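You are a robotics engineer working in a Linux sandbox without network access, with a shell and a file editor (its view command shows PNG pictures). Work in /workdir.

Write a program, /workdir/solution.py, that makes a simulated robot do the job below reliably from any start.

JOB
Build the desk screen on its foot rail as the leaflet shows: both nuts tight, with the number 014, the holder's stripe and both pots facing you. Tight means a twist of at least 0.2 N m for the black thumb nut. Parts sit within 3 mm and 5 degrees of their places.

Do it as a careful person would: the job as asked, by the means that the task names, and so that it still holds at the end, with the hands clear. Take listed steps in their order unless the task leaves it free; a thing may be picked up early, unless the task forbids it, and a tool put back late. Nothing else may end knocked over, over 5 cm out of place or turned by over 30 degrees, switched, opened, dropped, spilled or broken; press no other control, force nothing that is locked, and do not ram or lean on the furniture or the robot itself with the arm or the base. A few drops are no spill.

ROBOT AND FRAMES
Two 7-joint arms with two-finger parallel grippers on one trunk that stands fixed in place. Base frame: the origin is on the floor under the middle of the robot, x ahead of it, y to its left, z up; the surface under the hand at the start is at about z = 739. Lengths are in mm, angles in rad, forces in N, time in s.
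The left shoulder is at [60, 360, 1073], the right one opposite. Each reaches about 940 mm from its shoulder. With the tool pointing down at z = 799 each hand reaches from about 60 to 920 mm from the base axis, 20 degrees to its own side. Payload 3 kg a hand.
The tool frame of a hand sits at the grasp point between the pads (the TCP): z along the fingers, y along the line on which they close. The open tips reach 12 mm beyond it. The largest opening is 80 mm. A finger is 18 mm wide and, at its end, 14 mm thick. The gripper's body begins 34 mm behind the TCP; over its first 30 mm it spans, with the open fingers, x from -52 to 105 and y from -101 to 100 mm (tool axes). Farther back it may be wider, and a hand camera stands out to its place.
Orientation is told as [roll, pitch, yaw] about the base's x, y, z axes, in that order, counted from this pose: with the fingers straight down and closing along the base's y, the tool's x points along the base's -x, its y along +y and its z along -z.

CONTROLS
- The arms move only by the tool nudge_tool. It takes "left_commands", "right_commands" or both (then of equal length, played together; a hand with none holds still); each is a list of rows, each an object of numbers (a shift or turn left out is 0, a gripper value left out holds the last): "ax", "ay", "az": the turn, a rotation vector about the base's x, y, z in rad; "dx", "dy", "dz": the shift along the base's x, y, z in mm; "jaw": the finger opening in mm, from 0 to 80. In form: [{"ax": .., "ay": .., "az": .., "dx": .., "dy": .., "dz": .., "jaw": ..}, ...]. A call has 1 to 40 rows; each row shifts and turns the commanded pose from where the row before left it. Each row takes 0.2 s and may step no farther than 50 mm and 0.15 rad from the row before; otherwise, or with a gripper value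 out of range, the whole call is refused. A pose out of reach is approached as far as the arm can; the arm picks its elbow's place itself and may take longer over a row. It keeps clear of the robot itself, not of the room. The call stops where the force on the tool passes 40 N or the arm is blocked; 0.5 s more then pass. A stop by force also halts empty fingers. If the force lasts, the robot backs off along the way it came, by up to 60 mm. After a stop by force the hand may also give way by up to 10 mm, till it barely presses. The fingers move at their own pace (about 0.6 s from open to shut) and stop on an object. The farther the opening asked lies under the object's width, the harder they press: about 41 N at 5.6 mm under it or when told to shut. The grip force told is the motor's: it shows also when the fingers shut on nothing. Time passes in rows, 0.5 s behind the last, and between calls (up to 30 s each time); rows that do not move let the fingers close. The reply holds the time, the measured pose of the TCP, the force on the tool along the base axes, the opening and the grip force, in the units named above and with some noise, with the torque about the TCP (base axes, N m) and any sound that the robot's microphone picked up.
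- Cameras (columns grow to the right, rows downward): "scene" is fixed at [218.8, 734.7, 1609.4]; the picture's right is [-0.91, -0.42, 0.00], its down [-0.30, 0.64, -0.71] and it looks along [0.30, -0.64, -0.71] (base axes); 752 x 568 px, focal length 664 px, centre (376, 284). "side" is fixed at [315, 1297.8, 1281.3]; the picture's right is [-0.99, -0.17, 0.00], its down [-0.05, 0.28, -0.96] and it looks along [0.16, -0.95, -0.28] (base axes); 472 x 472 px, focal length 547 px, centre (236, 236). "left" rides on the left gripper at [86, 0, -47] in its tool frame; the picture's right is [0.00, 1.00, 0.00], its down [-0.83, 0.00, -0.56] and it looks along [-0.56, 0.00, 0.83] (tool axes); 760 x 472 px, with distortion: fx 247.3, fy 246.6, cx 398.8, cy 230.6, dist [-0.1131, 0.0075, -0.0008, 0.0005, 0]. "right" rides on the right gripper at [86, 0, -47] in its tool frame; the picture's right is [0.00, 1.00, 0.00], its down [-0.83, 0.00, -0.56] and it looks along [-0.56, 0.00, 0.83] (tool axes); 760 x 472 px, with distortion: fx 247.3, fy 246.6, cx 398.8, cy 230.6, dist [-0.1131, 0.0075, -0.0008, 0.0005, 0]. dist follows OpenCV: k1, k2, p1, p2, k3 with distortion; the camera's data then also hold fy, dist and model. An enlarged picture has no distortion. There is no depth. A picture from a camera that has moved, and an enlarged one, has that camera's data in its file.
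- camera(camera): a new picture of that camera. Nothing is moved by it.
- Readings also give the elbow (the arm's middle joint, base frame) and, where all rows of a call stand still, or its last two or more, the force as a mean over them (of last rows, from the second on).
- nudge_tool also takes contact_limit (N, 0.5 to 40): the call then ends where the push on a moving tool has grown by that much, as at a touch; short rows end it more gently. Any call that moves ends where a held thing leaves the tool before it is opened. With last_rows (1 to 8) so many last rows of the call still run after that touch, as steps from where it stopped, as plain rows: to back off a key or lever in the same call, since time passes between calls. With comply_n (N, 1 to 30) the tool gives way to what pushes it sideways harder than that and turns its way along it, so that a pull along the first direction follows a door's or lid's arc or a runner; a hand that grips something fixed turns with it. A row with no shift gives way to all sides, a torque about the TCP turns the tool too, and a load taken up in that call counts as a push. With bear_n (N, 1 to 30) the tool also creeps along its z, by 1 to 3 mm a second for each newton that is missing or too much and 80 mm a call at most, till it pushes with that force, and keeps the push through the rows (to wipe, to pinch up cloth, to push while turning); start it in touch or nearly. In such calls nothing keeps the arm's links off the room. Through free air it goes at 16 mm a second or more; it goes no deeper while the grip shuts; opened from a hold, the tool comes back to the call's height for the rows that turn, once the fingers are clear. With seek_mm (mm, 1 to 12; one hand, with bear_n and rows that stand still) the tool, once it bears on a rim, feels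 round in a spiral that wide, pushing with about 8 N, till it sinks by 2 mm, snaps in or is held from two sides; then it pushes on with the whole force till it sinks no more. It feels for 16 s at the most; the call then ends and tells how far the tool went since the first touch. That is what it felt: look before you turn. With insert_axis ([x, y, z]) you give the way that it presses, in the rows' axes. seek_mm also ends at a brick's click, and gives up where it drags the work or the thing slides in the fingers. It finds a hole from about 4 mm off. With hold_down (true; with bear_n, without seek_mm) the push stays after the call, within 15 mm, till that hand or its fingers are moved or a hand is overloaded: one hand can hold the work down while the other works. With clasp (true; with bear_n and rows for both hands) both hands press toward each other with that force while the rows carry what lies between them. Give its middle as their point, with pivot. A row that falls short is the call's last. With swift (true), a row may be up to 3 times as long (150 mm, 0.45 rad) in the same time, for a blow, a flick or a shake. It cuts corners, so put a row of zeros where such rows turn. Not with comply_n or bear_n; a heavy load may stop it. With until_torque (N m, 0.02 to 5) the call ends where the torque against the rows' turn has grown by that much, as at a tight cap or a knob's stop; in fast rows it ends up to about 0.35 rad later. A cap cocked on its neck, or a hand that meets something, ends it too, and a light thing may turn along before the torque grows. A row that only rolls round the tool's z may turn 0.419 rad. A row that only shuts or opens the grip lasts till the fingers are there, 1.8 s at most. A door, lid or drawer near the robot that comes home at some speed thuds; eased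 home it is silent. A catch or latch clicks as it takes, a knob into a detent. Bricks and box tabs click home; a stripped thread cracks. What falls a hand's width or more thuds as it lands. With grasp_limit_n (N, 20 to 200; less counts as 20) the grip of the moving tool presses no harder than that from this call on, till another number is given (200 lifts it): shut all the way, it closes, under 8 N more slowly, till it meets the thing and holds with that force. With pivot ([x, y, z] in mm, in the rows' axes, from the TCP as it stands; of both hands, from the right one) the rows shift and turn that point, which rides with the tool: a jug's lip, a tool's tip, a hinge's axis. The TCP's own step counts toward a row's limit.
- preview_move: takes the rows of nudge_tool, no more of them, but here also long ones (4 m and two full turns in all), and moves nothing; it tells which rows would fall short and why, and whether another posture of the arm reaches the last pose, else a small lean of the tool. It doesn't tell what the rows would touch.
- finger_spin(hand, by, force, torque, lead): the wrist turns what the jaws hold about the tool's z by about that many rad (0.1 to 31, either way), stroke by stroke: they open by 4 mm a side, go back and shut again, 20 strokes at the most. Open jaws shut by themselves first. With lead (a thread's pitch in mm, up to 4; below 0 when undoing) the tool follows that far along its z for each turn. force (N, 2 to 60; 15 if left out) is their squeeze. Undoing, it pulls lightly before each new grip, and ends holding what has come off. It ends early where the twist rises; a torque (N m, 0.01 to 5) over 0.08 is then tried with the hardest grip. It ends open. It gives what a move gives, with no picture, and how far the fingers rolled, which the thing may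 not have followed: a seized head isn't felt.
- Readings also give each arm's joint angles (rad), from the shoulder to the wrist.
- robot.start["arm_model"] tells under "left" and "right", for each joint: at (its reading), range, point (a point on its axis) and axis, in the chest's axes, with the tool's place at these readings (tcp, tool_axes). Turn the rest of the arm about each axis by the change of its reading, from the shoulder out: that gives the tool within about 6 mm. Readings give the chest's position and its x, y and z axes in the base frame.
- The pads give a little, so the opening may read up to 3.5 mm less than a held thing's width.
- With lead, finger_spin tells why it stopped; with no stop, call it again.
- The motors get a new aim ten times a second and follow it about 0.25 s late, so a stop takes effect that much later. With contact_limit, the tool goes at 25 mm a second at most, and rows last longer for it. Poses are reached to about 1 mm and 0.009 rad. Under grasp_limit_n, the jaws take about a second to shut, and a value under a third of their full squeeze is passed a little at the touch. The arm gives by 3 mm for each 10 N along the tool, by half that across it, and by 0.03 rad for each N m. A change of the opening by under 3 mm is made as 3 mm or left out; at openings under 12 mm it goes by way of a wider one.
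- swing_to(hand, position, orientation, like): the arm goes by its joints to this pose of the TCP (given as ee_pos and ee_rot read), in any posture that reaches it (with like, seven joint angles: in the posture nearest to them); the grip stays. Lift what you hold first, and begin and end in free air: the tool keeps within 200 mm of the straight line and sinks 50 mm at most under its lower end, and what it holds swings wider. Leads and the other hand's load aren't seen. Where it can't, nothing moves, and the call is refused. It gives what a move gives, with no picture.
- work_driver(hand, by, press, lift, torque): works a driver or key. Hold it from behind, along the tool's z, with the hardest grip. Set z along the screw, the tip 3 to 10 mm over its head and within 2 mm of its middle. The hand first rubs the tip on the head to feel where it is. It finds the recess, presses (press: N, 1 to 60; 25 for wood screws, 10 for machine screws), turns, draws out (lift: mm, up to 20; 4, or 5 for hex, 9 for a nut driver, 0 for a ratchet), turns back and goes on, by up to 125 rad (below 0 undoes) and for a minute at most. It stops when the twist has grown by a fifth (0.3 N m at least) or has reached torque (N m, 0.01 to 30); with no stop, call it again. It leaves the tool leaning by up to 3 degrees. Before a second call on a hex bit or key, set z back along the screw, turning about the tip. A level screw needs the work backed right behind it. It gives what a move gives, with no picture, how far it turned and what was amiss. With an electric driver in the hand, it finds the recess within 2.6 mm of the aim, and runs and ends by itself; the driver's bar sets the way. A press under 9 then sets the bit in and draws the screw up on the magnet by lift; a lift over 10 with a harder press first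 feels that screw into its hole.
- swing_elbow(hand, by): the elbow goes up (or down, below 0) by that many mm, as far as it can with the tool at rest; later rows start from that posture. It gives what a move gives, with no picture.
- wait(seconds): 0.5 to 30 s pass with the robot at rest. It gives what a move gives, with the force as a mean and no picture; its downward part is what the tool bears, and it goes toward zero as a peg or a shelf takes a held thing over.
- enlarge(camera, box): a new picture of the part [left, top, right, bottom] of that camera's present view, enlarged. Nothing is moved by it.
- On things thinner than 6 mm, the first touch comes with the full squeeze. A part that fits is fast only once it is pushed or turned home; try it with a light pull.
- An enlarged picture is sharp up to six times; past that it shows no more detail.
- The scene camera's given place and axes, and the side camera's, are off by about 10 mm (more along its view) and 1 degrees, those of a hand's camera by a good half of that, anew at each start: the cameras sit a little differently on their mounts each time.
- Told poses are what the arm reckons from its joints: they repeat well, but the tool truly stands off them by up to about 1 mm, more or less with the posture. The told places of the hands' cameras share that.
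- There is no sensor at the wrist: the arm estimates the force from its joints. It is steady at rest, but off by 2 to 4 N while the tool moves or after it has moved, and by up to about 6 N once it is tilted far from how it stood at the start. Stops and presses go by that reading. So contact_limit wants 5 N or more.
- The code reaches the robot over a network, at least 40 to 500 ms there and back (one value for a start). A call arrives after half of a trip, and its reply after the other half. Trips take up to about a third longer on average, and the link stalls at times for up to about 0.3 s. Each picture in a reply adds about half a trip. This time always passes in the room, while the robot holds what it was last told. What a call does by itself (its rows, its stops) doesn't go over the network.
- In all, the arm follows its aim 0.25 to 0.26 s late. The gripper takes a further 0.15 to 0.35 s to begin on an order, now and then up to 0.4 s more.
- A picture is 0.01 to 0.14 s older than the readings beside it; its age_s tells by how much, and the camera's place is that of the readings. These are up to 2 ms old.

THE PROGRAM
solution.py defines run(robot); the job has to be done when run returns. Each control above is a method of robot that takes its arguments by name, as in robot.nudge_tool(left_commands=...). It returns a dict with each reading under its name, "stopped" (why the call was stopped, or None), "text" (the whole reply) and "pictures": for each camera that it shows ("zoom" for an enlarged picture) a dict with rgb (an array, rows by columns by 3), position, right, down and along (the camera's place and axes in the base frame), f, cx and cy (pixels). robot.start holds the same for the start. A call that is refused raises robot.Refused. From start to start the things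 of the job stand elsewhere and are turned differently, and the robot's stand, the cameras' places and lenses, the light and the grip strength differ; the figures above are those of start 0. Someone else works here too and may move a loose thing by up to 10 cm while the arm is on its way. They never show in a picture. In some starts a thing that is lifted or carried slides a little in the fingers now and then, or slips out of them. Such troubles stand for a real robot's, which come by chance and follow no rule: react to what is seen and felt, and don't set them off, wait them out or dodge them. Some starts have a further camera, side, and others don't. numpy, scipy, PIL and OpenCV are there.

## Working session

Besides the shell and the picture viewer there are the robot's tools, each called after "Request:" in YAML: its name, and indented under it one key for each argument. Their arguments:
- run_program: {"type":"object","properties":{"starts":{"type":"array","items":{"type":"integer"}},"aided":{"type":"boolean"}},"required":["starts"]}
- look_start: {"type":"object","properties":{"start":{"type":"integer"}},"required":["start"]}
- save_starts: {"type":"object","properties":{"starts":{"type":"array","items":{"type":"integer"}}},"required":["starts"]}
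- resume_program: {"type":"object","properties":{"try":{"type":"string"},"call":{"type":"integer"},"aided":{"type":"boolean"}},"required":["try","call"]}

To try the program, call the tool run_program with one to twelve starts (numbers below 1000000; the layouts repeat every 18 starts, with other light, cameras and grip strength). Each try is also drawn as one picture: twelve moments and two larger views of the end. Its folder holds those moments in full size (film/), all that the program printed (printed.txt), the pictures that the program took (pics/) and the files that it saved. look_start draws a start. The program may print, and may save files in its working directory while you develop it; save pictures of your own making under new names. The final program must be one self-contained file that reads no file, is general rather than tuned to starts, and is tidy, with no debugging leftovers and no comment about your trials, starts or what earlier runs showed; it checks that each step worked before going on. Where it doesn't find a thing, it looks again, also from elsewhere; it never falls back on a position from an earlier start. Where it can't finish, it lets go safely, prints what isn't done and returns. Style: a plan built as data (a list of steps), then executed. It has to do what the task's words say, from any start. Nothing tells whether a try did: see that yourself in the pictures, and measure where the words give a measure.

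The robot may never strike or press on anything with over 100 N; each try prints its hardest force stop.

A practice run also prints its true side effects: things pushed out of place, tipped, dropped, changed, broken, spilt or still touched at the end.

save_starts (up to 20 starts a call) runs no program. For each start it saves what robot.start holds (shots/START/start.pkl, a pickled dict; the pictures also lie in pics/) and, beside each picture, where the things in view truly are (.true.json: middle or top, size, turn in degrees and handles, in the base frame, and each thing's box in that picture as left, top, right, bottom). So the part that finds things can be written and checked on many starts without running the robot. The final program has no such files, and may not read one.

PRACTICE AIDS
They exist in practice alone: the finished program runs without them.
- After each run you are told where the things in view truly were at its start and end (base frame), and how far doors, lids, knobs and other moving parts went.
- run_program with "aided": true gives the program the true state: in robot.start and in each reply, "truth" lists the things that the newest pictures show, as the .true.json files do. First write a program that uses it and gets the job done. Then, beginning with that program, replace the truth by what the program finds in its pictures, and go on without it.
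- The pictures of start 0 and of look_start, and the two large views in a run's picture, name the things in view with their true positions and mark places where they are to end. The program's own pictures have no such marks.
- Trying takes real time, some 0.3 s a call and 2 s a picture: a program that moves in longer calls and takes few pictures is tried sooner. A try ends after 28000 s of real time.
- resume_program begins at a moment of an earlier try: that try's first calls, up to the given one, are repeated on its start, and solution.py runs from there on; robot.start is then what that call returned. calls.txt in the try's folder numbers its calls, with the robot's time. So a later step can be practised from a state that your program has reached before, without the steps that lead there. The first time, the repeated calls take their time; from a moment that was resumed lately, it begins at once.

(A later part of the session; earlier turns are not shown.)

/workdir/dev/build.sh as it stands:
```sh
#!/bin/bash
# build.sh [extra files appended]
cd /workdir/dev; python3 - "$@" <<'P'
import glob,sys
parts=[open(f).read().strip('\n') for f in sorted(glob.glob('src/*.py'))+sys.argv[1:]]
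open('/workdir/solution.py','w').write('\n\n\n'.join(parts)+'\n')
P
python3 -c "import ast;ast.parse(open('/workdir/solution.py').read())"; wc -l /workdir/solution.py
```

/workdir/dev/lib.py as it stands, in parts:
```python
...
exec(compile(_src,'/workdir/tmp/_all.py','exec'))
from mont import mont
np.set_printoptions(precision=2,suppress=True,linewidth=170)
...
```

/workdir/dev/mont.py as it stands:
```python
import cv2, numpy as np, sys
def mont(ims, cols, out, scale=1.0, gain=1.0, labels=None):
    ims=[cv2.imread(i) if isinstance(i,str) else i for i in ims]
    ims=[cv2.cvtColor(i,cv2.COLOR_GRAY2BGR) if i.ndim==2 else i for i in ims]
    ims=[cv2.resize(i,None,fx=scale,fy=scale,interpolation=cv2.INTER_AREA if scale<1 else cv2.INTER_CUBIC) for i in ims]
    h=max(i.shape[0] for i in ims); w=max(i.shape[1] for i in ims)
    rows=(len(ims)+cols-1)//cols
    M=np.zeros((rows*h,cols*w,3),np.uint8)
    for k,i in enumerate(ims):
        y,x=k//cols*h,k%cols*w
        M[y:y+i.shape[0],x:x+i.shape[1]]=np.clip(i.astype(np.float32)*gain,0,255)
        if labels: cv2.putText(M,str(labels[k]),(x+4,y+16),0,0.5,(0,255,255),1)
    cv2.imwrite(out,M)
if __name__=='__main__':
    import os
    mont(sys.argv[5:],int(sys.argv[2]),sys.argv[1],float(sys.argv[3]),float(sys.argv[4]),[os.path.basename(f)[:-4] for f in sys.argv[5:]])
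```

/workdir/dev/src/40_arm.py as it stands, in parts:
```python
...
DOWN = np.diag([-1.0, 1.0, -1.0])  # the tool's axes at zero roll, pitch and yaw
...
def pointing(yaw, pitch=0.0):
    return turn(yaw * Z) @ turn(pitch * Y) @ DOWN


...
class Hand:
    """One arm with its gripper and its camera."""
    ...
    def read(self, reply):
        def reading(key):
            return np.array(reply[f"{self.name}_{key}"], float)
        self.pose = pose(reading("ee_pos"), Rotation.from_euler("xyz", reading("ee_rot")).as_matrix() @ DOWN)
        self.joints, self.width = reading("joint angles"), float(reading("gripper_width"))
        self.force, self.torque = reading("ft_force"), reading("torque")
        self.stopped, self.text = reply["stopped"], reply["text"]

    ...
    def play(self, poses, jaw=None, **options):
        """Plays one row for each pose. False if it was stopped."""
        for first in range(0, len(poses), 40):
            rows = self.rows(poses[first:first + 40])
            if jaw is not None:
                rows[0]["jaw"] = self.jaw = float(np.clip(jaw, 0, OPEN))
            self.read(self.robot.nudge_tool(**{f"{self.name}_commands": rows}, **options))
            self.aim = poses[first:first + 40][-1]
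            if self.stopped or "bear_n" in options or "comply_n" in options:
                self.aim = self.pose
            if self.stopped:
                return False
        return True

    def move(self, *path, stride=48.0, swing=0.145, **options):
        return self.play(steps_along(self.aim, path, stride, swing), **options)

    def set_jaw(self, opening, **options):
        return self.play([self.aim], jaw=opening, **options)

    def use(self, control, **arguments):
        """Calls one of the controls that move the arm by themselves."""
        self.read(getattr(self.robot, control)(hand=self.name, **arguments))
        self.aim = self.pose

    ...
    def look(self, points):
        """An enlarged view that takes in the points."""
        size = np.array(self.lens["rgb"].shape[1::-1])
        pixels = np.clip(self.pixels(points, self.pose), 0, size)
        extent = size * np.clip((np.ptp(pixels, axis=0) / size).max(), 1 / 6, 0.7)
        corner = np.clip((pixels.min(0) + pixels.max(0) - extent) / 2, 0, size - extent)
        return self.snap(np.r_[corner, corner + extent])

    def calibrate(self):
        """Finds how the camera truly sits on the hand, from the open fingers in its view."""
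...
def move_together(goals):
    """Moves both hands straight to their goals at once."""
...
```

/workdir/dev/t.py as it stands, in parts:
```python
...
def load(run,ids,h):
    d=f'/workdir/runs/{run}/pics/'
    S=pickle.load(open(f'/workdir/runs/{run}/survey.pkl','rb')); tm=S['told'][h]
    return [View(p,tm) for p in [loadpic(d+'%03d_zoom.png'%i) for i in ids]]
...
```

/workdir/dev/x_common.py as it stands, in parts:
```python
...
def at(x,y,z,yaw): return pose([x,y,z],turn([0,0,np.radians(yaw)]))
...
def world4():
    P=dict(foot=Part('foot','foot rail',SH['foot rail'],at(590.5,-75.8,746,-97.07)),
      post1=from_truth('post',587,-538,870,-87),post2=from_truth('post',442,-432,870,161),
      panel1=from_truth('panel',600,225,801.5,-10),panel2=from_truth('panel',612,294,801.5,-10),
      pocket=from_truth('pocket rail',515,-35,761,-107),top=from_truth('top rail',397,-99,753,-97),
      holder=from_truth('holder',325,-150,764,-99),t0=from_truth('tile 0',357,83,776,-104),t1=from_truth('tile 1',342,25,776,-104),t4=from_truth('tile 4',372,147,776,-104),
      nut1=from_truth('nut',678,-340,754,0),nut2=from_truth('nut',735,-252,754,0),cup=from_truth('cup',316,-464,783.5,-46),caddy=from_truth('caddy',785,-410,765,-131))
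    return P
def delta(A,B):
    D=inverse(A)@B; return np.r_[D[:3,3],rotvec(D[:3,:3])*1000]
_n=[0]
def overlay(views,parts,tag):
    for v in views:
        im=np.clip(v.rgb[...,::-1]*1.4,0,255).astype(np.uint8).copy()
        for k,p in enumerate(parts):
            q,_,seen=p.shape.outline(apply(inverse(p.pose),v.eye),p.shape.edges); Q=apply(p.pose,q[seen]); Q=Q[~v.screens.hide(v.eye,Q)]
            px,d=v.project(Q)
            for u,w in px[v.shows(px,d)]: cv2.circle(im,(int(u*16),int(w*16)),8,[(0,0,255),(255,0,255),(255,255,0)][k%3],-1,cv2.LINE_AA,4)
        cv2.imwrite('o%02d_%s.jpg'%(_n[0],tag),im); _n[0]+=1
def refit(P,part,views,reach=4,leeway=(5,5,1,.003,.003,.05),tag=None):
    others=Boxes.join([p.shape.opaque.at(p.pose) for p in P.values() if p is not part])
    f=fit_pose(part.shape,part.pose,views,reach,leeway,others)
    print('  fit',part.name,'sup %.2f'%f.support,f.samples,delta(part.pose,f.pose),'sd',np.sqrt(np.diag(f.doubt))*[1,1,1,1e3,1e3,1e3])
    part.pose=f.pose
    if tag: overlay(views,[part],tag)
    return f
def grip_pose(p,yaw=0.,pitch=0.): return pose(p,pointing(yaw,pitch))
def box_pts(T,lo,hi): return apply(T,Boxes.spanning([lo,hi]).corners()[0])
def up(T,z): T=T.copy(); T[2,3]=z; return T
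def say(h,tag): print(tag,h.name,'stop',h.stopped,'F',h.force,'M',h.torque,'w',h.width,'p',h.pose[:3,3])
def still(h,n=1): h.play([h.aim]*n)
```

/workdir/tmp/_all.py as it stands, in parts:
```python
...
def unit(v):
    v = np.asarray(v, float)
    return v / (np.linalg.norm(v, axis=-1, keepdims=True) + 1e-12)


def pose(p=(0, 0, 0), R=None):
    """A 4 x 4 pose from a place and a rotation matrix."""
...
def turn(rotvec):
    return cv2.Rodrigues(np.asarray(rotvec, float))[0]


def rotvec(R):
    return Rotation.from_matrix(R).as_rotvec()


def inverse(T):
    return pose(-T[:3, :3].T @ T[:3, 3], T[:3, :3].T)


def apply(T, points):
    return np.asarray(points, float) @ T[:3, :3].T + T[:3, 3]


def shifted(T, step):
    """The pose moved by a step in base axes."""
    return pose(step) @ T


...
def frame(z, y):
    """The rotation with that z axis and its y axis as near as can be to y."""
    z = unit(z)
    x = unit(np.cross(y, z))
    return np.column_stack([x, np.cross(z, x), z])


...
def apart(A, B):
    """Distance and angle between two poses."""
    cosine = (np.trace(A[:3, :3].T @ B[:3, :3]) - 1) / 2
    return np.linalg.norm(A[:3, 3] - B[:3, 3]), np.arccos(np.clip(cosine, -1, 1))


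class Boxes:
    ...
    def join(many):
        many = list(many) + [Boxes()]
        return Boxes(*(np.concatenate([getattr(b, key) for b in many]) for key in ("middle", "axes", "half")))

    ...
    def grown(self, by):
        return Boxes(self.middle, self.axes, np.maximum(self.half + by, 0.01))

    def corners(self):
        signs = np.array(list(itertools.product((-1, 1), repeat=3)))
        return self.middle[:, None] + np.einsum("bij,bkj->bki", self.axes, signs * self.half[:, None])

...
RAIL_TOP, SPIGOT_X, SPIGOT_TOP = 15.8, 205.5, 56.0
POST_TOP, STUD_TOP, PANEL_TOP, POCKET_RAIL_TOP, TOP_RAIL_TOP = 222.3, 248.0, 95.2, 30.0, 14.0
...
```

View /workdir/tmp/a.png

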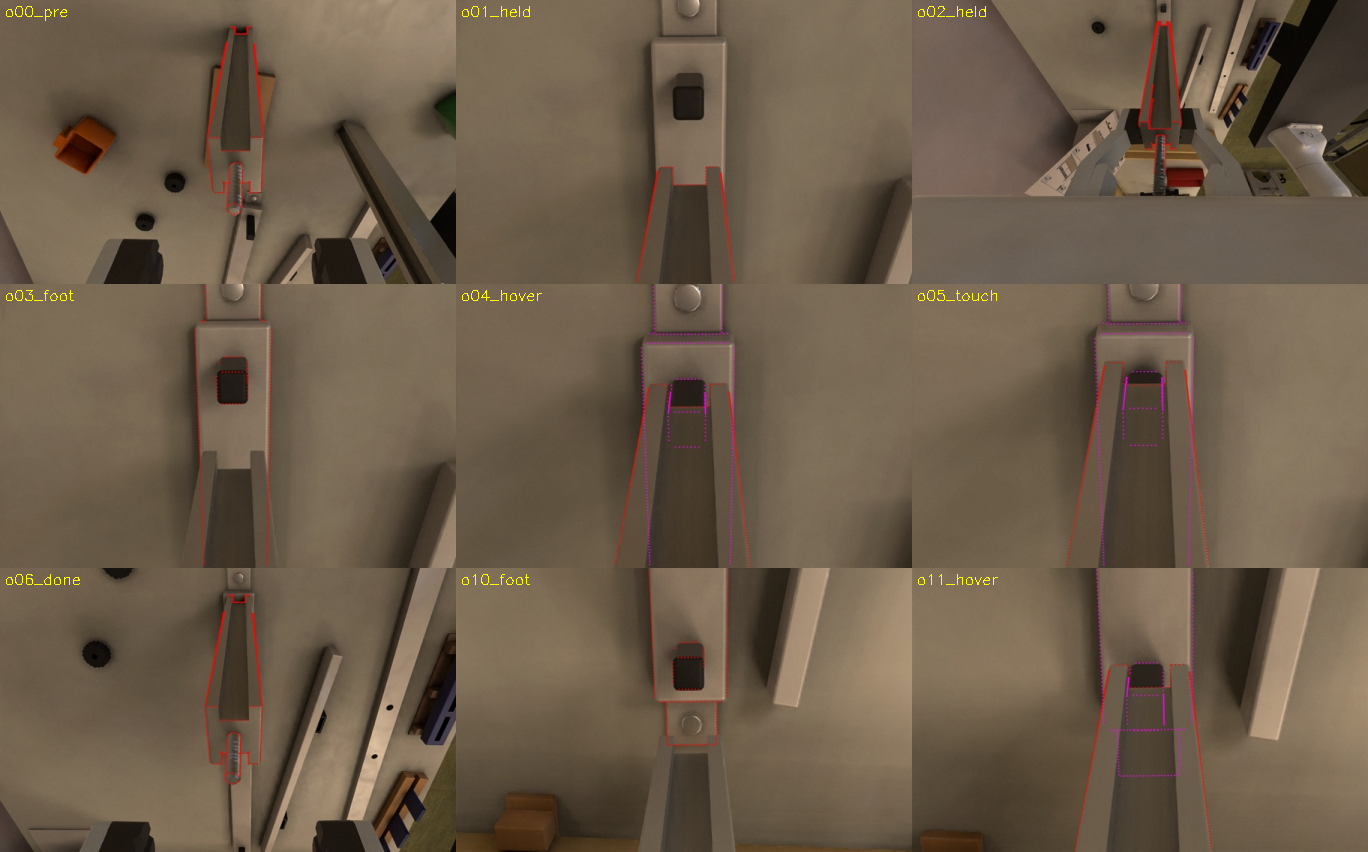

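```bash
cd /workdir/dev; cat >> x_common.py <<'E'
def yaw_of(T): return rotvec(frame(Z,T[:3,1]*[1,1,0]))[2]
def nearest(cands,yaw): return min(cands,key=lambda c:abs((yaw_of(c)-yaw+np.pi)%(2*np.pi)-np.pi))
FLIP=pose(R=turn(np.pi*Z))
def travel(h,T,z=1100,jaw=None):
    a,b=yaw_of(h.aim),yaw_of(T); path=[up(h.aim,max(z,h.aim[2,3]))]
    if abs(a-b)>2.5: path.append(pose((h.aim[:3,3]+T[:3,3])/2*[1,1,0]+[0,0,z],pointing((a+b)/2)))
    ok=h.move(*path,up(T,max(z,T[2,3])),T,jaw=jaw); still(h)
    d=apart(h.pose,T)
    if not ok or d[0]>2.5 or d[1]>0.015: print('TRAVEL',h.stopped,d,h.joints)
def pick(P,h,part,g,opening,z=1100,back=70,lift=60,**kw):
    travel(h,part.pose@g@pose((0,0,-back)),z,opening)
    v=h.look(part.shape.hull.grown(10).at(part.pose).corners()[0])
    refit(P,part,[v],reach=3,leeway=(3,3,.5,.005,.003,.03),tag='pre')
    T=part.pose@g; h.move(T@pose((0,0,-30))); h.move(T,stride=10); h.set_jaw(0,**kw); say(h,'grip '+part.name)
    D=delta(g,inverse(part.pose)@h.pose); g=g@pose((D[0],0,D[2]),turn([0,D[4]/1000,0]))
    h.move(shifted(h.aim,lift*Z),stride=15)
    return g
def insert(h,part,g,goal,engage,off=(0,0,0),limit=7,seek=4):
    aim=goal@pose(off)
    h.move(shifted(aim@g,(engage+4)*Z),stride=10); still(h); print(' hover',delta(goal,h.pose@inverse(g)))
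    h.move(shifted(aim@g,max(engage-8,-3)*Z),stride=2,contact_limit=limit); say(h,' down'); print(' off',delta(goal,h.pose@inverse(g)))
    if h.stopped and delta(goal,h.pose@inverse(g))[2]>2.5:
        h.play([h.aim]*2,bear_n=8,seek_mm=seek,insert_axis=[0,0,-1]); print(h.text[:300].replace('\n',' ')); print(' off',delta(goal,h.pose@inverse(g)))
    if delta(goal,h.pose@inverse(g))[2]>1:
        h.move(shifted(h.aim,(-3-delta(goal,h.aim@inverse(g))[2])*Z),stride=5,contact_limit=14); say(h,' home'); print(' off',delta(goal,h.pose@inverse(g)))
    part.pose=goal
def stare(h,p,yaw,dist=150,z=1100):
    T=pose(R=pointing(yaw)); d=T[:3,:3]@unit([-0.3,0,1]); T[:3,3]=p-dist*d-T[:3,:3]@h.mount[:3,3]
    travel(h,T,min(z,T[2,3]+60),80); return h.look(p+30*np.r_[np.eye(3),-np.eye(3)])
E
cat > x2.py <<'E'
def run(robot):
    L,R=hands=[Hand(robot,n) for n in ('left','right')]
    P=world4(); foot=P['foot']; q=np.pi/2
    move_together({L:pose((450,450,1160),DOWN),R:pose((480,-300,1160),DOWN)})
    for h in hands: h.calibrate()
    for name,k,off in (('post1',1,(0,2,0)),('post2',-1,(2,0,0))):
        post=P[name]; h=R
        g=inverse(post.pose)@nearest([post.pose@F@grip_pose((0,0,217)) for F in (np.eye(4),FLIP)],0.8)
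        g=pick(P,h,post,g,50,lift=75)
        goal=foot.pose@pose((k*SPIGOT_X,0,RAIL_TOP)); goal=nearest([goal@F@g for F in (np.eye(4),FLIP)],0.8)@inverse(g)
        travel(h,shifted(goal@g,50*Z)@pose((-35,0,0))); post.pose=h.pose@inverse(g)
        v=h.look(np.r_[box_pts(goal,(-30,-30,0),(30,30,50)),box_pts(post.pose,(-20,-20,0),(20,20,30))]); post.pose=h.pose@inverse(g)
        refit(P,post,[v],leeway=(.3,.3,.3,.005,.01,.005)); g=inverse(post.pose)@h.pose
        old=foot.pose; refit(P,foot,[v],leeway=(2,2,.3,.001,.001,.001)); goal=foot.pose@inverse(old)@goal
        insert(h,post,g,goal,40,off)
        h.set_jaw(50); h.move(shifted(h.aim,70*Z))
    parkR=pose((420,-380,1120),pointing(q)); parkL=pose((420,500,1150),DOWN)
    def tops(h,yaw):
        ends=[]
        for n in ('post2','post1'):
            p=P[n]; v=stare(h,apply(p.pose,(0,0,POST_TOP)),yaw,160); refit(P,p,[v],reach=3,leeway=(2,2,.5,.005,.005,.02),tag='top'); ends.append(apply(p.pose,(0,0,POST_TOP)))
        return pose((ends[0]+ends[1])/2-(POST_TOP)*Z,frame(Z,np.cross(Z,ends[1]-ends[0])))
    travel(R,parkR)
    yl=yaw_of(foot.pose); base=tops(L,yl); print('base',delta(foot.pose,base))
    def long(h,name,level,gz,yaw,engage,off,opening=40,lift=60):
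        part=P[name]; g=inverse(part.pose)@nearest([part.pose@F@grip_pose((0,0,gz)) for F in (np.eye(4),FLIP)],yaw)
        g=pick(P,h,part,g,opening,lift=lift,z=1130)
        goal=base@pose((0,0,level)); 
        if name!='pocket': goal=nearest([goal@F@g for F in (np.eye(4),FLIP)],yl if h is L else yl+np.pi)@inverse(g)
        travel(h,shifted(goal@g,(engage+12)*Z),1130)
        insert(h,part,g,goal,engage,off); h.set_jaw(opening); h.move(up(h.aim,1120))
    long(L,'panel1',0,80,-0.2,POST_TOP,(0,0,0))
    travel(L,parkL); travel(R,pose((500,-200,1120),pointing(q)))
    V=[R.look(box_pts(base,(-230,-20,0),(230,20,250)))]; overlay(V,[P['panel1'],P['post1'],P['post2']],'all')
    pickle.dump((P,base,[h.mount for h in hands]),open('state.pkl','wb'))
    print(os.path.exists('/workdir/shots/4/start.pkl'),os.getcwd())
E
sed -i "s/pickle.dump((P,base,/pickle.dump(({k:p.pose for k,p in P.items()},base,/" x2.py
./build.sh x_common.py x2.py
```

```text
772 /workdir/solution.py
```

Request:
run_program:
  starts: [4]

```text
start 4: the program ran to its end; ended at 112 s after 66 calls; force stops 0; side effects: none; picture: runs/012_start4/film.png
truly, at the start (base frame, mm): grooved post middle [442.0, -432.0, 870.0], turned 161.0 degrees; grooved post middle [587.0, -538.0, 870.0], turned -87.0 degrees; cloth panel middle [612.0, 294.0, 802.0], turned -10.0 degrees; cloth panel middle [600.0, 225.0, 802.0], turned -10.0 degrees; pocket rail middle [515.0, -35.0, 761.0], turned -107.0 degrees; green pen cup middle [316.0, -464.0, 783.0], turned -46.0 degrees; orange clip caddy middle [785.0, -410.0, 765.0], turned -131.0 degrees; top rail middle [397.0, -99.0, 753.0], turned -97.0 degrees; blue number holder middle [325.0, -150.0, 764.0], turned -99.0 degrees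; figure zero tile middle [357.0, 83.0, 776.0], turned -104.0 degrees; figure one tile middle [342.0, 25.0, 776.0], turned -104.0 degrees; figure four tile middle [372.0, 147.0, 776.0], turned -104.0 degrees; black thumb nut middle [678.0, -340.0, 754.0], turned -63.0 degrees; black thumb nut middle [735.0, -252.0, 754.0], turned -68.0 degrees; post board middle [591.0, -439.0, 761.0], turned -97.0 degrees; tile stand middle [357.0, 83.0, 753.0], turned -104.0 degrees
truly, at the end (base frame, mm): grooved post middle [615.0, 128.0, 886.0], turned -97.0 degrees; grooved post middle [565.0, -280.0, 886.0], turned -97.0 degrees; cloth panel middle [612.0, 294.0, 802.0], turned -10.0 degrees; cloth panel middle [600.0, 225.0, 802.0], turned -10.0 degrees; pocket rail middle [515.0, -35.0, 761.0], turned -107.0 degrees; green pen cup middle [316.0, -464.0, 783.0], turned -46.0 degrees; orange clip caddy middle [785.0, -410.0, 765.0], turned -131.0 degrees; top rail middle [397.0, -99.0, 753.0], turned -97.0 degrees; blue number holder middle [325.0, -150.0, 764.0], turned -99.0 degrees; figure zero tile middle [357.0, 83.0, 776.0], turned -104.0 degrees; figure one tile middle [342.0, 25.0, 776.0], turned -104.0 degrees; figure four tile middle [372.0, 147.0, 776.0], turned -104.0 degrees; black thumb nut middle [678.0, -340.0, 754.0], turned -63.0 degrees; black thumb nut middle [735.0, -252.0, 754.0], turned -68.0 degrees; panel stand middle [606.0, 259.0, 762.0], turned -100.0 degrees; tile stand middle [357.0, 83.0, 753.0], turned -104.0 degrees
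.06] w 23.8 p [ 587.  -538.   962.7]
  fit post sup 0.76 204 [ 0.18  1.27  0.05  6.91 -0.17  1.26] sd [0.23 0.1  0.3  1.24 2.68 4.77]
  fit foot sup 0.85 172 [ 0.85 -0.43 -0.03  0.07  0.04  0.12] sd [0.15 0.19 0.29 0.97 0.97 0.93]
 hover [-0.63  0.17 43.89 -5.16 -0.25  1.76]
 down right stop None F [ 0.1 -0.5 -2. ] M [0.17 0.   0.04] w 23.8 p [ 566.7 -279.9 1010.7]
 off [-0.58  0.58 31.79 -5.16 -0.25  1.76]
 home right stop None F [-2.6 -0.1  4.8] M [ 0.05  0.08 -0.02] w 23.8 p [ 567.  -279.9  978.6]
 off [-0.61  0.88 -0.31 -5.16 -0.25  1.76]
  fit post sup 0.59 214 [-0.13 -0.29 -0.22 -0.6  -0.58  8.59] sd [0.26 0.14 0.37 1.29 1.85 7.61]
grip post right stop None F [ 1.4  0.8 -0.7] M [-0.07  0.21 -0.09] w 24.0 p [ 441.6 -430.3  962.4]
  fit post sup 0.63 208 [ 0.29  1.33  0.03  6.52 -0.38  2.05] sd [0.23 0.1  0.3  1.26 2.72 4.79]
  fit foot sup 0.78 170 [ 0.39 -0.39 -0.04 -0.05 -0.25  0.41] sd [0.12 0.2  0.29 0.97 0.98 0.95]
 hover [ 1.83 -0.56 43.12 -0.49  0.26  1.14]
 down right stop None F [ 1.5 -0.9 -1.1] M [0.31 0.2  0.05] w 24.0 p [ 614.5  125.2 1009.7]
 off [ 0.44  0.26 31.42  1.51  2.26  1.14]
 home right stop None F [0.7 0.7 3.7] M [ 0.1  -0.09  0.09] w 24.0 p [613.9 125.2 978.5]
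 off [0.72 0.31 0.22 4.51 1.26 1.13]
  fit post sup 0.75 96 [-1.81  0.23 -0.2  -1.51  2.13 -4.14] sd [0.18 0.45 0.45 3.88 1.39 7.07]
TRAVEL None (np.float64(111.56816646225901), np.float64(0.0040137389345929)) [ 0.83  1.02  0.04  0.39 -0.04  1.72 -0.85]
  fit post sup 0.75 213 [-1.22  0.34 -0.36  0.22 -0.21 -2.19] sd [0.58 0.31 0.38 2.76 4.19 4.63]
base [-1.51  0.57 15.51 -0.02  0.22  0.06]
TRAVEL None (np.float64(480.4038821658293), np.float64(1.5194712855671864)) [ 0.83  0.98  0.04  0.46 -0.04  1.7  -0.85]
  fit panel sup 0.00 0 [0. 0. 0. 0. 0. 0.] sd [ 3.   3.   0.5  5.   3.  30. ]
grip panel left stop None F [-2.1 -1.  -0.1] M [ 0.17 -0.27  0.06] w 0.0 p [ 572.5 -210.7 1035.6]
TRAVEL None (np.float64(190.14785688097035), np.float64(0.005038121847631)) [ 0.83  0.95  0.02  0.51 -0.02  1.68 -0.85]
 hover [85.57 -0.31 57.11  4.    3.04 -0.38]
 down left stop None F [-0.3 -1.9  0.8] M [ 0.28 -0.21  0.06] w 0.0 p [ 571.7 -209.3 1088. ]
 off [85.65 -0.91 45.01  4.    3.04 -0.38]
 home left stop None F [-2.  -0.8  2.4] M [ 0.14 -0.41 -0.02] w 0.0 p [ 571.9 -209.6  872.6]
 off [  85.92   -0.67 -170.39    4.      3.04   -0.38]
TRAVEL None (np.float64(188.7685620011977), np.float64(0.0019999999999620703)) [ 0.24 -0.52 -0.42  2.8  -0.28  0.84  0.05]
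True /workdir/runs/012_start4
```

```bash
cd /workdir/dev; python3 - <<'E'
p='src/40_arm.py'; s=open(p).read()
s=s.replace('''            if self.stopped or "bear_n" in options or "comply_n" in options:
                self.aim = self.pose
            if self.stopped:
                return False
        return True
''','''            gives_way = "bear_n" in options or "comply_n" in options
            distance, angle = apart(self.pose, self.aim)
            if not (self.stopped or gives_way) and (distance > 12 or angle > 0.08):
                self.stopped = "fell short"
            if self.stopped or gives_way:
                self.aim = self.pose
            if self.stopped:
                return False
        return True
''')
open(p,'w').write(s)
s=open('x_common.py').read()
s=s.replace("print('TRAVEL',h.stopped,d,h.joints)","print('TRAVEL',h.stopped,d,h.joints,h.text[:300])")
s+='''
def resume(robot,start,state):
    now=robot.start; robot_start=pickle.load(open(f'/workdir/shots/{start}/start.pkl','rb'))
    class Proxy:
        def __getattr__(s,k): return robot_start if k=='start' else getattr(robot,k)
    hands=[Hand(Proxy(),n) for n in ('left','right')]
    poses,base,mounts=pickle.load(open(state,'rb')); P=world4()
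    for k in poses: P[k].pose=poses[k]
    for h,m in zip(hands,mounts): h.read(now); h.aim=h.pose; h.mount=m
    return hands,P,base
def save(P,base,hands,name='state.pkl'): pickle.dump(({k:p.pose for k,p in P.items()},base,[h.mount for h in hands]),open(name,'wb'))
def long(P,base,h,name,level,gz,yaw,engage,off,opening=40,lift=60,yaw2=None,sym=True,seek=4):
    part=P[name]; g=inverse(part.pose)@nearest([part.pose@F@grip_pose((0,0,gz)) for F in (np.eye(4),FLIP)],yaw)
    g=pick(P,h,part,g,opening,lift=lift,z=1130)
    goal=base@pose((0,0,level))
    if sym: goal=nearest([goal@F@g for F in (np.eye(4),FLIP)],yaw if yaw2 is None else yaw2)@inverse(g)
    travel(h,shifted(goal@g,(engage+12)*Z),1130)
    insert(h,part,g,goal,engage,off,seek=seek); h.set_jaw(opening); h.move(up(h.aim,1120))
'''
open('x_common.py','w').write(s)
E
grep -n "" ../runs/012_start4/calls.txt | sed -n 34,44p
cat > x3.py <<'E'
def run(robot):
    hands,P,base=resume(robot,4,'/workdir/runs/012_start4/state.pkl'); L,R=hands; foot=P['foot']; q=np.pi/2
    for n,k in (('post1',1),('post2',-1)): P[n].pose=foot.pose@pose((k*SPIGOT_X,0,RAIL_TOP))
    P['panel1']=world4()['panel1']
    parkR=pose((420,-380,1120),pointing(q)); parkL=pose((420,500,1150),DOWN)
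    travel(R,parkR); yl=yaw_of(foot.pose)
    ends=[]
    for n,T in (('post2',foot.pose@pose((-SPIGOT_X+50,0,330),DOWN)),('post1',foot.pose@pose((40,0,330),DOWN))):
        p=P[n]; travel(L,T); v=L.look(box_pts(p.pose,(-25,-25,150),(25,25,255))); refit(P,p,[v],reach=3,leeway=(.5,.5,.5,.005,.005,.02),tag='top'); ends.append(apply(p.pose,(0,0,POST_TOP)))
    base=pose((ends[0]+ends[1])/2-(POST_TOP)*Z,frame(Z,np.cross(Z,ends[1]-ends[0]))); print('base',delta(foot.pose,base))
    # stage the pocket rail is skipped: take it early with the right hand
    travel(L,parkL)
    part=P['pocket']; g=inverse(part.pose)@nearest([part.pose@F@grip_pose((0,0,20)) for F in (np.eye(4),FLIP)],q)
    gp=pick(P,R,part,g,36,lift=60,z=1130); travel(R,pose((420,-380,1120),pointing(q)),1130)
    long(P,base,L,'panel1',0,80,-0.2,POST_TOP,(0,0,0),yaw2=yl)
    travel(L,parkL)
    goal=base@pose((0,0,PANEL_TOP)); travel(R,shifted(goal@gp,(POST_TOP-PANEL_TOP+12)*Z),1130)
    insert(R,part,gp,goal,POST_TOP-PANEL_TOP); R.set_jaw(40); R.move(up(R.aim,1120)); travel(R,parkR)
    long(P,base,L,'panel2',PANEL_TOP+30,80,-0.2,POST_TOP-PANEL_TOP-30,(0,1.5,0),yaw2=yl)
    travel(L,parkL)
    long(P,base,R,'top',POST_TOP,11.5,q,26,(0,0,0),opening=50)
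    V=[R.look(box_pts(base,(-230,-20,0),(230,20,250)))]; overlay(V,[P['top'],P['post1'],P['post2']],'all')
    save(P,base,hands)
E
./build.sh x_common.py x3.py
```

```text
34:34 55.9 s nudge_tool
35:35 58.0 s nudge_tool
36:36 59.8 s nudge_tool
37:37 61.0 s nudge_tool
38:38 64.9 s nudge_tool
39:39 65.9 s nudge_tool
40:40 69.5 s nudge_tool
41:41 70.5 s nudge_tool
42:42 70.7 s enlarge
43:43 73.7 s nudge_tool
44:44 74.6 s nudge_tool
781 /workdir/solution.py
```

Request:
resume_program:
  try: "012_start4"
  call: 37

```text
start 4: the program ran to its end; ended at 213 s after 80 calls; force stops 0; side effects: none; picture: runs/013_start4/film.png
truly, at the start (base frame, mm): grooved post middle [442.0, -432.0, 870.0], turned 161.0 degrees; grooved post middle [587.0, -538.0, 870.0], turned -87.0 degrees; cloth panel middle [612.0, 294.0, 802.0], turned -10.0 degrees; cloth panel middle [600.0, 225.0, 802.0], turned -10.0 degrees; pocket rail middle [515.0, -35.0, 761.0], turned -107.0 degrees; green pen cup middle [316.0, -464.0, 783.0], turned -46.0 degrees; orange clip caddy middle [785.0, -410.0, 765.0], turned -131.0 degrees; top rail middle [397.0, -99.0, 753.0], turned -97.0 degrees; blue number holder middle [325.0, -150.0, 764.0], turned -99.0 degrees; figure zero tile middle [357.0, 83.0, 776.0], turned -104.0 degrees; figure one tile middle [342.0, 25.0, 776.0], turned -104.0 degrees; figure four tile middle [372.0, 147.0, 776.0], turned -104.0 degrees; black thumb nut middle [678.0, -340.0, 754.0], turned -63.0 degrees; black thumb nut middle [735.0, -252.0, 754.0], turned -68.0 degrees; post board middle [591.0, -439.0, 761.0], turned -97.0 degrees; tile stand middle [357.0, 83.0, 753.0], turned -104.0 degrees
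truly, at the end (base frame, mm): grooved post middle [615.0, 128.0, 886.0], turned -97.0 degrees; grooved post middle [565.0, -280.0, 886.0], turned -97.0 degrees; cloth panel middle [590.0, -76.0, 935.0], turned -97.0 degrees; cloth panel middle [590.0, -76.0, 810.0], turned -97.0 degrees; pocket rail middle [585.0, -74.0, 872.0], turned -97.0 degrees; green pen cup middle [316.0, -464.0, 783.0], turned -46.0 degrees; orange clip caddy middle [785.0, -410.0, 765.0], turned -131.0 degrees; top rail middle [591.0, -75.0, 990.0], turned -97.0 degrees; blue number holder middle [325.0, -150.0, 764.0], turned -99.0 degrees; figure zero tile middle [357.0, 83.0, 776.0], turned -104.0 degrees; figure one tile middle [342.0, 25.0, 776.0], turned -104.0 degrees; figure four tile middle [372.0, 147.0, 776.0], turned -104.0 degrees; black thumb nut middle [678.0, -340.0, 754.0], turned -63.0 degrees; black thumb nut middle [735.0, -252.0, 754.0], turned -68.0 degrees
et rail sup 0.74 358 [-0.08 -0.08 -0.01 -0.68 -1.58  6.39] sd [0.28 0.08 0.34 4.7  2.47 0.76]
grip pocket rail right stop None F [ 0.  -0.5  0.5] M [ 0.05 -0.1   0.01] w 12.0 p [520.5 -35.7 766.6]
  fit panel sup 0.89 167 [-0.01 -0.06 -0.07  0.   -0.15 -1.79] sd [2.36 0.25 0.45 4.99 2.81 1.04]
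grip panel left stop None F [-0.8 -0.3  0.5] M [ 0.12 -0.49  0.05] w 12.0 p [599.3 224.6 833.8]
 hover [  0.81  -0.2  226.43   2.    -4.14   2.17]
 down left stop None F [-0.4 -2.4 -0.5] M [ 0.49 -0.14  0.03] w 12.0 p [ 589.9  -75.8 1055.6]
 off [  0.81  -0.2  214.53   2.    -4.14   2.17]
 home left stop None F [-2.  -1.5  3. ] M [ 0.14 -0.32  0.  ] w 12.0 p [590.  -75.9 842. ]
 off [ 0.66 -0.08  0.92  2.   -1.14  2.17]
 hover [ -1.7    0.6  130.98  -3.     3.41   0.59]
 down right stop None F [ 0.4  0.  -2. ] M [0.07 0.18 0.04] w 12.0 p [591.5 -73.8 996.5]
 off [ -1.54   0.92 119.58  -3.     3.41   0.59]
 home right stop None F [-0.5 -3.8  6. ] M [ 0.11  0.16 -0.06] w 12.0 p [591.7 -73.9 877.9]
 off [-1.4   1.16  0.99 -2.    0.41  0.58]
  fit panel sup 0.83 167 [ 0.44  0.14 -0.15 -0.03 -0.6  -0.92] sd [2.23 0.25 0.45 4.98 2.79 1.07]
grip panel left stop None F [-0.3 -0.9  0.7] M [ 0.06 -0.14  0.01] w 12.0 p [611.5 294.5 836.4]
 hover [  0.2    0.41 102.85   2.    -2.59   1.17]
 down left stop None F [-1.2 -1.5 -1.6] M [ 0.21 -0.21  0.05] w 12.0 p [ 591.   -75.4 1059.2]
 off [ 0.54  0.69 90.25  0.   -2.6   0.17]
 home left stop None F [-1.3 -1.5  1.9] M [ 0.22 -0.21  0.15] w 12.0 p [591.2 -75.6 969.4]
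 off [ 0.55  0.91  0.45  0.   -0.6   0.17]
TRAVEL None (np.float64(2.7477263328068067), np.float64(0.0058309502870780225)) [-0.1  -0.56 -0.23  2.4  -0.13  1.3  -0.26] t: 188.0
left_ee_pos: [419.1, 499.3, 1152.5]
left_ee_rot: [0.003, 0.0, -0.005]
left_ft_force: [-0.9, -2.7, -1.4]
left_mean force: [-0.83, -2.67, -1.38]
left_torque: [0.41, -0.26, 0.07]
left_gripper_width: 40.0
left_grip_force: 0.1
left_joint angles: [-0.096, -0.565, -0.225, 2.396, -0.127, 1.302, -0.
  fit top rail sup 0.84 302 [ 0.28 -0.21  0.07 -0.01 -2.83 -1.42] sd [0.63 0.08 0.36 4.99 2.07 0.84]
grip top rail right stop None F [-0.7 -0.7  1.1] M [0.22 0.03 0.04] w 25.8 p [397.7 -98.3 758.6]
 hover [-1.31  0.85 29.86 -2.01 -3.82 -3.42]
 down right stop None F [ 2.1  0.9 -2.4] M [-0.16  0.05  0.05] w 25.8 p [ 591.4  -73.8 1013.8]
 off [-1.21  0.85 17.86 -3.01 -3.82 -3.42]
 home right stop None F [-0.1  0.7  4.6] M [-0.15  0.06 -0.08] w 25.8 p [591.5 -73.2 995.9]
 off [-1.82  0.88 -0.04 -2.01 -3.82 -3.42]
```

```bash
cd /workdir/dev
cat > x4.py <<'E'
def run(robot):
    hands,P,base=resume(robot,4,'/workdir/runs/013_start4/state.pkl'); L,R=hands; foot=P['foot']; q=np.pi/2
    h=R; part=P['nut1']; g=inverse(part.pose)@pose(part.pose[:3,3]+14*Z,pointing(0.3))
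    g=pick(P,h,part,g,50,lift=60,z=1130)
    goal=base@pose((SPIGOT_X,0,POST_TOP+14)); goal=pose(goal[:3,3],part.pose[:3,:3])
    travel(h,shifted(goal@g,30*Z),1130)
    v=h.look(box_pts(goal,(-30,-30,-10),(30,30,50))); part.pose=h.pose@inverse(g); refit(P,part,[v],reach=2,leeway=(1,.3,1,.01,.01,.01),tag='held')
    travel(L,pose((380,60,1130),pointing(-0.9)),1150)
    def peek(tag):
        v=L.look(box_pts(goal,(-40,-40,-20),(40,40,40))); cv2.imwrite('p%02d_%s.jpg'%(_n[0],tag),v.rgb[...,::-1]); _n[0]+=1
        print(tag,'off',delta(goal,h.pose@inverse(g)))
    peek('hover')
    h.move(shifted(goal@g,14*Z)); h.move(shifted(goal@g,0*Z),stride=1.5,contact_limit=5); say(h,'touch'); peek('touch')
    for i in range(4):
        h.use('finger_spin',by=12,lead=1.5,torque=0.35); t=h.text; print(h.stopped,'|',' '.join(l for l in t.split('\n') if not l.startswith(('left','right_j','right_el','chest')))); peek('spin')
    save(P,base,hands)
E
./build.sh x_common.py x4.py
```

```text
774 /workdir/solution.py
```

Request:
resume_program:
  try: "013_start4"
  call: 80

```text
start 4: the program ran to its end; ended at 184 s after 24 calls; force stops 0; side effects: none; picture: runs/014_start4/film.png
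truly, at the start (base frame, mm): grooved post middle [442.0, -432.0, 870.0], turned 161.0 degrees; grooved post middle [587.0, -538.0, 870.0], turned -87.0 degrees; cloth panel middle [612.0, 294.0, 802.0], turned -10.0 degrees; cloth panel middle [600.0, 225.0, 802.0], turned -10.0 degrees; pocket rail middle [515.0, -35.0, 761.0], turned -107.0 degrees; green pen cup middle [316.0, -464.0, 783.0], turned -46.0 degrees; orange clip caddy middle [785.0, -410.0, 765.0], turned -131.0 degrees; top rail middle [397.0, -99.0, 753.0], turned -97.0 degrees; blue number holder middle [325.0, -150.0, 764.0], turned -99.0 degrees; figure zero tile middle [357.0, 83.0, 776.0], turned -104.0 degrees; figure one tile middle [342.0, 25.0, 776.0], turned -104.0 degrees; figure four tile middle [372.0, 147.0, 776.0], turned -104.0 degrees; black thumb nut middle [678.0, -340.0, 754.0], turned -63.0 degrees; black thumb nut middle [735.0, -252.0, 754.0], turned -68.0 degrees; post board middle [591.0, -439.0, 761.0], turned -97.0 degrees; tile stand middle [357.0, 83.0, 753.0], turned -104.0 degrees
truly, at the end (base frame, mm): grooved post middle [615.0, 128.0, 886.0], turned -97.0 degrees; grooved post middle [565.0, -280.0, 886.0], turned -98.0 degrees; cloth panel middle [612.0, 294.0, 802.0], turned -10.0 degrees; cloth panel middle [590.0, -76.0, 810.0], turned -97.0 degrees; pocket rail middle [585.0, -74.0, 872.0], turned -97.0 degrees; green pen cup middle [316.0, -464.0, 783.0], turned -46.0 degrees; orange clip caddy middle [785.0, -410.0, 765.0], turned -131.0 degrees; top rail middle [397.0, -99.0, 753.0], turned -97.0 degrees; blue number holder middle [325.0, -150.0, 764.0], turned -99.0 degrees; figure zero tile middle [357.0, 83.0, 776.0], turned -104.0 degrees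; figure one tile middle [342.0, 25.0, 776.0], turned -104.0 degrees; figure four tile middle [372.0, 147.0, 776.0], turned -104.0 degrees; black thumb nut middle [678.0, -340.0, 754.0], turned -63.0 degrees; black thumb nut middle [735.0, -252.0, 754.0], turned -68.0 degrees; tile stand middle [357.0, 83.0, 753.0], turned -104.0 degrees; post board middle [591.0, -439.0, 761.0], turned -97.0 degrees
 force: [-1.0, -2.06, -0.18]
left_torque: [0.23, -0.21, 0.1]
left_gripper_width: 40.0
left_grip_force: 0.1
left_joint angles: [-0.005, -0.579, -0.304, 2.396, -0.166, 1.306, -
  fit nut sup 0.56 128 [-0.98  0.44 -0.07 -0.31  0.1  -1.82] sd [ 0.21  0.09  0.38  4.65  2.93 27.47]
grip nut right stop None F [ 0.   0.6 -1.8] M [-0.15  0.11 -0.06] w 0.0 p [ 688.3 -338.3  851.3]
  fit nut sup 0.11 127 [ 0.21  0.08  0.06 -0.65 -0.18 -0.01] sd [0.36 0.19 0.7  9.66 9.34 9.99]
hover off [-1.29 -0.4  29.32 -4.19  8.55 -0.81]
touch right stop None F [ 2.   0.3 -1.3] M [-0.04  0.21  0.  ] w 0.0 p [ 575.5 -277.  1101.6]
touch off [-0.72 -0.47 -1.13 -0.92  3.89 -1.18]
the jaws are shut, and hold nothing | t: 175.4 right_ee_pos: [575.4, -277.0, 1101.7] right_ee_rot: [0.0, -0.033, 0.297] right_ft_force: [2.2, 0.3, -1.0] right_mean force: [2.12, 0.28, -1.12] right_torque: [-0.04, 0.22, 0.01] right_gripper_width: 0.0 right_grip_force: 32.1 hardest press of base, trunk or arm so far: 39 N stops so far: 3 fingers rolled: 0.0 strokes: 0 stopped: the jaws are shut, and hold nothing
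spin off [-0.82 -0.47 -1.03 -0.92  3.89 -1.18]
the jaws are shut, and hold nothing | t: 178.1 right_ee_pos: [575.4, -277.0, 1101.7] right_ee_rot: [0.0, -0.033, 0.297] right_ft_force: [2.1, 0.2, -1.2] right_mean force: [2.1, 0.25, -1.16] right_torque: [-0.02, 0.2, 0.01] right_gripper_width: 0.0 right_grip_force: 31.4 hardest press of base, trunk or arm so far: 39 N stops so far: 3 fingers rolled: 0.0 strokes: 0 stopped: the jaws are shut, and hold nothing
spin off [-0.82 -0.47 -1.03 -0.92  3.89 -1.18]
the jaws are shut, and hold nothing | t: 180.8 right_ee_pos: [575.4, -277.0, 1101.7] right_ee_rot: [0.0, -0.033, 0.297] right_ft_force: [2.2, 0.4, -1.2] right_mean force: [2.1, 0.27, -1.19] right_torque: [-0.06, 0.21, 0.01] right_gripper_width: 0.0 right_grip_force: 32.1 hardest press of base, trunk or arm so far: 39 N stops so far: 3 fingers rolled: 0.0 strokes: 0 stopped: the jaws are shut, and hold nothing
spin off [-0.82 -0.47 -1.03 -0.92  3.89 -1.18]
the jaws are shut, and hold nothing | t: 183.5 right_ee_pos: [575.4, -277.0, 1101.7] right_ee_rot: [0.0, -0.033, 0.297] right_ft_force: [2.2, 0.2, -1.2] right_mean force: [2.08, 0.29, -1.19] right_torque: [-0.02, 0.2, 0.01] right_gripper_width: 0.0 right_grip_force: 31.3 hardest press of base, trunk or arm so far: 39 N stops so far: 3 fingers rolled: 0.0 strokes: 0 stopped: the jaws are shut, and hold nothing
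spin off [-0.82 -0.47 -1.03 -0.92  3.89 -1.18]
```

```bash
cd /workdir; tail -2 runs/013_start4/calls.txt; wc -l runs/013_start4/calls.txt; cd dev
```

```text
116 212.7 s nudge_tool
117 213.0 s enlarge
117 runs/013_start4/calls.txt
```

Request:
resume_program:
  try: "013_start4"
  call: 117

```text
start 4: the program ran to its end; ended at 248 s after 24 calls; force stops 0; side effects: none; picture: runs/015_start4/film.png
truly, at the start (base frame, mm): grooved post middle [442.0, -432.0, 870.0], turned 161.0 degrees; grooved post middle [587.0, -538.0, 870.0], turned -87.0 degrees; cloth panel middle [612.0, 294.0, 802.0], turned -10.0 degrees; cloth panel middle [600.0, 225.0, 802.0], turned -10.0 degrees; pocket rail middle [515.0, -35.0, 761.0], turned -107.0 degrees; green pen cup middle [316.0, -464.0, 783.0], turned -46.0 degrees; orange clip caddy middle [785.0, -410.0, 765.0], turned -131.0 degrees; top rail middle [397.0, -99.0, 753.0], turned -97.0 degrees; blue number holder middle [325.0, -150.0, 764.0], turned -99.0 degrees; figure zero tile middle [357.0, 83.0, 776.0], turned -104.0 degrees; figure one tile middle [342.0, 25.0, 776.0], turned -104.0 degrees; figure four tile middle [372.0, 147.0, 776.0], turned -104.0 degrees; black thumb nut middle [678.0, -340.0, 754.0], turned -63.0 degrees; black thumb nut middle [735.0, -252.0, 754.0], turned -68.0 degrees; post board middle [591.0, -439.0, 761.0], turned -97.0 degrees; tile stand middle [357.0, 83.0, 753.0], turned -104.0 degrees
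truly, at the end (base frame, mm): grooved post middle [615.0, 128.0, 886.0], turned -97.0 degrees; grooved post middle [565.0, -279.0, 886.0], turned -97.0 degrees; cloth panel middle [590.0, -76.0, 935.0], turned -97.0 degrees; cloth panel middle [590.0, -76.0, 810.0], turned -97.0 degrees; pocket rail middle [585.0, -74.0, 872.0], turned -97.0 degrees; green pen cup middle [316.0, -464.0, 783.0], turned -46.0 degrees; orange clip caddy middle [785.0, -410.0, 765.0], turned -131.0 degrees; top rail middle [591.0, -75.0, 990.0], turned -97.0 degrees; blue number holder middle [325.0, -150.0, 764.0], turned -99.0 degrees; figure zero tile middle [357.0, 83.0, 776.0], turned -104.0 degrees; figure one tile middle [342.0, 25.0, 776.0], turned -104.0 degrees; figure four tile middle [372.0, 147.0, 776.0], turned -104.0 degrees; black thumb nut middle [678.0, -340.0, 754.0], turned -63.0 degrees; black thumb nut middle [735.0, -252.0, 754.0], turned -68.0 degrees; tile stand middle [357.0, 83.0, 753.0], turned -104.0 degrees; post board middle [591.0, -439.0, 761.0], turned -97.0 degrees
.84, -2.14, -0.7]
left_torque: [0.34, -0.16, 0.2]
left_gripper_width: 40.0
left_grip_force: 0.1
left_joint angles: [-0.096, -0.565, -0.225, 2.396, -0.127, 1.3, -0.257]
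  fit nut sup 0.55 127 [-0.78  0.31 -0.15 -0.36  0.51 -3.91] sd [ 0.21  0.1   0.39  4.67  2.93 27.46]
grip nut right stop None F [ 0.   1.3 -0.1] M [-0.06  0.11 -0.07] w 0.0 p [ 689.3 -338.5  854.5]
  fit nut sup 0.09 127 [ 0.2  -0.12  0.06  0.92 -1.99 -0.17] sd [0.35 0.16 0.73 9.51 9.19 9.98]
hover off [-1.03 -0.27 28.74 -1.18  5.11 -0.44]
touch right stop None F [ 0.   0.2 -1. ] M [ 0.06  0.02 -0.02] w 0.0 p [ 576.5 -277.  1104.8]
touch off [-0.56 -0.7  -1.2  -1.29  4.84 -1.09]
the jaws are shut, and hold nothing | t: 239.4 right_ee_pos: [576.5, -277.0, 1104.9] right_ee_rot: [0.0, -0.033, 0.295] right_ft_force: [0.1, 0.0, -1.0] right_mean force: [-0.01, 0.16, -0.95] right_torque: [0.1, 0.04, -0.03] right_gripper_width: 0.0 right_grip_force: 29.3 hardest press of base, trunk or arm so far: 41 N stops so far: 3 fingers rolled: 0.0 strokes: 0 stopped: the jaws are shut, and hold nothing
spin off [-0.56 -0.7  -1.1  -1.29  4.84 -1.09]
the jaws are shut, and hold nothing | t: 242.1 right_ee_pos: [576.5, -277.0, 1104.9] right_ee_rot: [0.0, -0.033, 0.295] right_ft_force: [0.1, 0.2, -0.9] right_mean force: [0.01, 0.14, -0.88] right_torque: [0.06, 0.04, -0.02] right_gripper_width: 0.0 right_grip_force: 28.5 hardest press of base, trunk or arm so far: 41 N stops so far: 3 fingers rolled: 0.0 strokes: 0 stopped: the jaws are shut, and hold nothing
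spin off [-0.56 -0.7  -1.1  -1.29  4.84 -1.09]
the jaws are shut, and hold nothing | t: 244.8 right_ee_pos: [576.5, -277.0, 1104.9] right_ee_rot: [0.0, -0.033, 0.295] right_ft_force: [-0.2, 0.1, -1.1] right_mean force: [-0.05, 0.12, -0.94] right_torque: [0.07, 0.02, -0.02] right_gripper_width: 0.0 right_grip_force: 29.2 hardest press of base, trunk or arm so far: 41 N stops so far: 3 fingers rolled: 0.0 strokes: 0 stopped: the jaws are shut, and hold nothing
spin off [-0.56 -0.7  -1.1  -1.29  4.84 -1.09]
the jaws are shut, and hold nothing | t: 247.5 right_ee_pos: [576.5, -277.0, 1104.9] right_ee_rot: [0.0, -0.033, 0.295] right_ft_force: [-0.1, 0.2, -0.8] right_mean force: [-0.06, 0.1, -0.93] right_torque: [0.08, 0.01, -0.04] right_gripper_width: 0.0 right_grip_force: 29.1 hardest press of base, trunk or arm so far: 41 N stops so far: 3 fingers rolled: 0.0 strokes: 0 stopped: the jaws are shut, and hold nothing
spin off [-0.56 -0.7  -1.1  -1.29  4.84 -1.09]
```

```bash
cd /workdir/dev; python3 - <<'E'
s=open('x4.py').read()
s=s.replace("    h=R; part=P['nut1']; g=inverse","""    h=R
    for n,spot in (('nut1',(450,-420)),):
        part=P[n]; g=inverse(part.pose)@pose(part.pose[:3,3]+17*Z,turn([0.0,0,0])@pointing(np.pi/2-0.3,-0.5))
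        g=pick(P,h,part,g,50,lift=60,z=1130); part.pose=pose((*spot,746),part.pose[:3,:3]); travel(h,shifted(part.pose@g,10*Z),1130); h.move(shifted(part.pose@g,-2*Z),stride=3,contact_limit=6); say(h,'down'); h.set_jaw(50); h.move(shifted(h.aim,60*Z))
    h=R; part=P['nut1']; g=inverse""")
s=s.replace("if not l.startswith(('left','right_j','right_el','chest'))","if not l.startswith(('left','right_j','right_el','chest','right_ee','right_mean','hardest','stops so'))")
open('x4.py','w').write(s)
s=open('x_common.py').read()
s=s.replace("h.move(T@pose((0,0,-30))); h.move(T,stride=10);","assert h.move(T@pose((0,0,-30))) and h.move(T,stride=10),h.text;")
s=s.replace("print('TRAVEL',h.stopped,d,h.joints,h.text[:300])","print('TRAVEL',h.stopped,d,h.joints); assert ok")
s=s.replace("d[0]>2.5","d[0]>4")
open('x_common.py','w').write(s)
E
python3 - <<'E'
exec(open('/workdir/dev/lib.py').read().replace('from mont import mont',''))
print(pointing(np.pi/2-0.3,-0.5))
E
```

```text
[[-0.26 -0.96  0.14]
 [-0.84  0.3   0.46]
 [-0.48  0.   -0.88]]
```

```bash
cd /workdir/dev; sed -i 's/turn(\[0.0,0,0\])@pointing(np.pi\/2-0.3,-0.5)/pointing(0.1,0.5)/' x4.py; ./build.sh x_common.py x4.py
```

```text
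778 /workdir/solution.py
```

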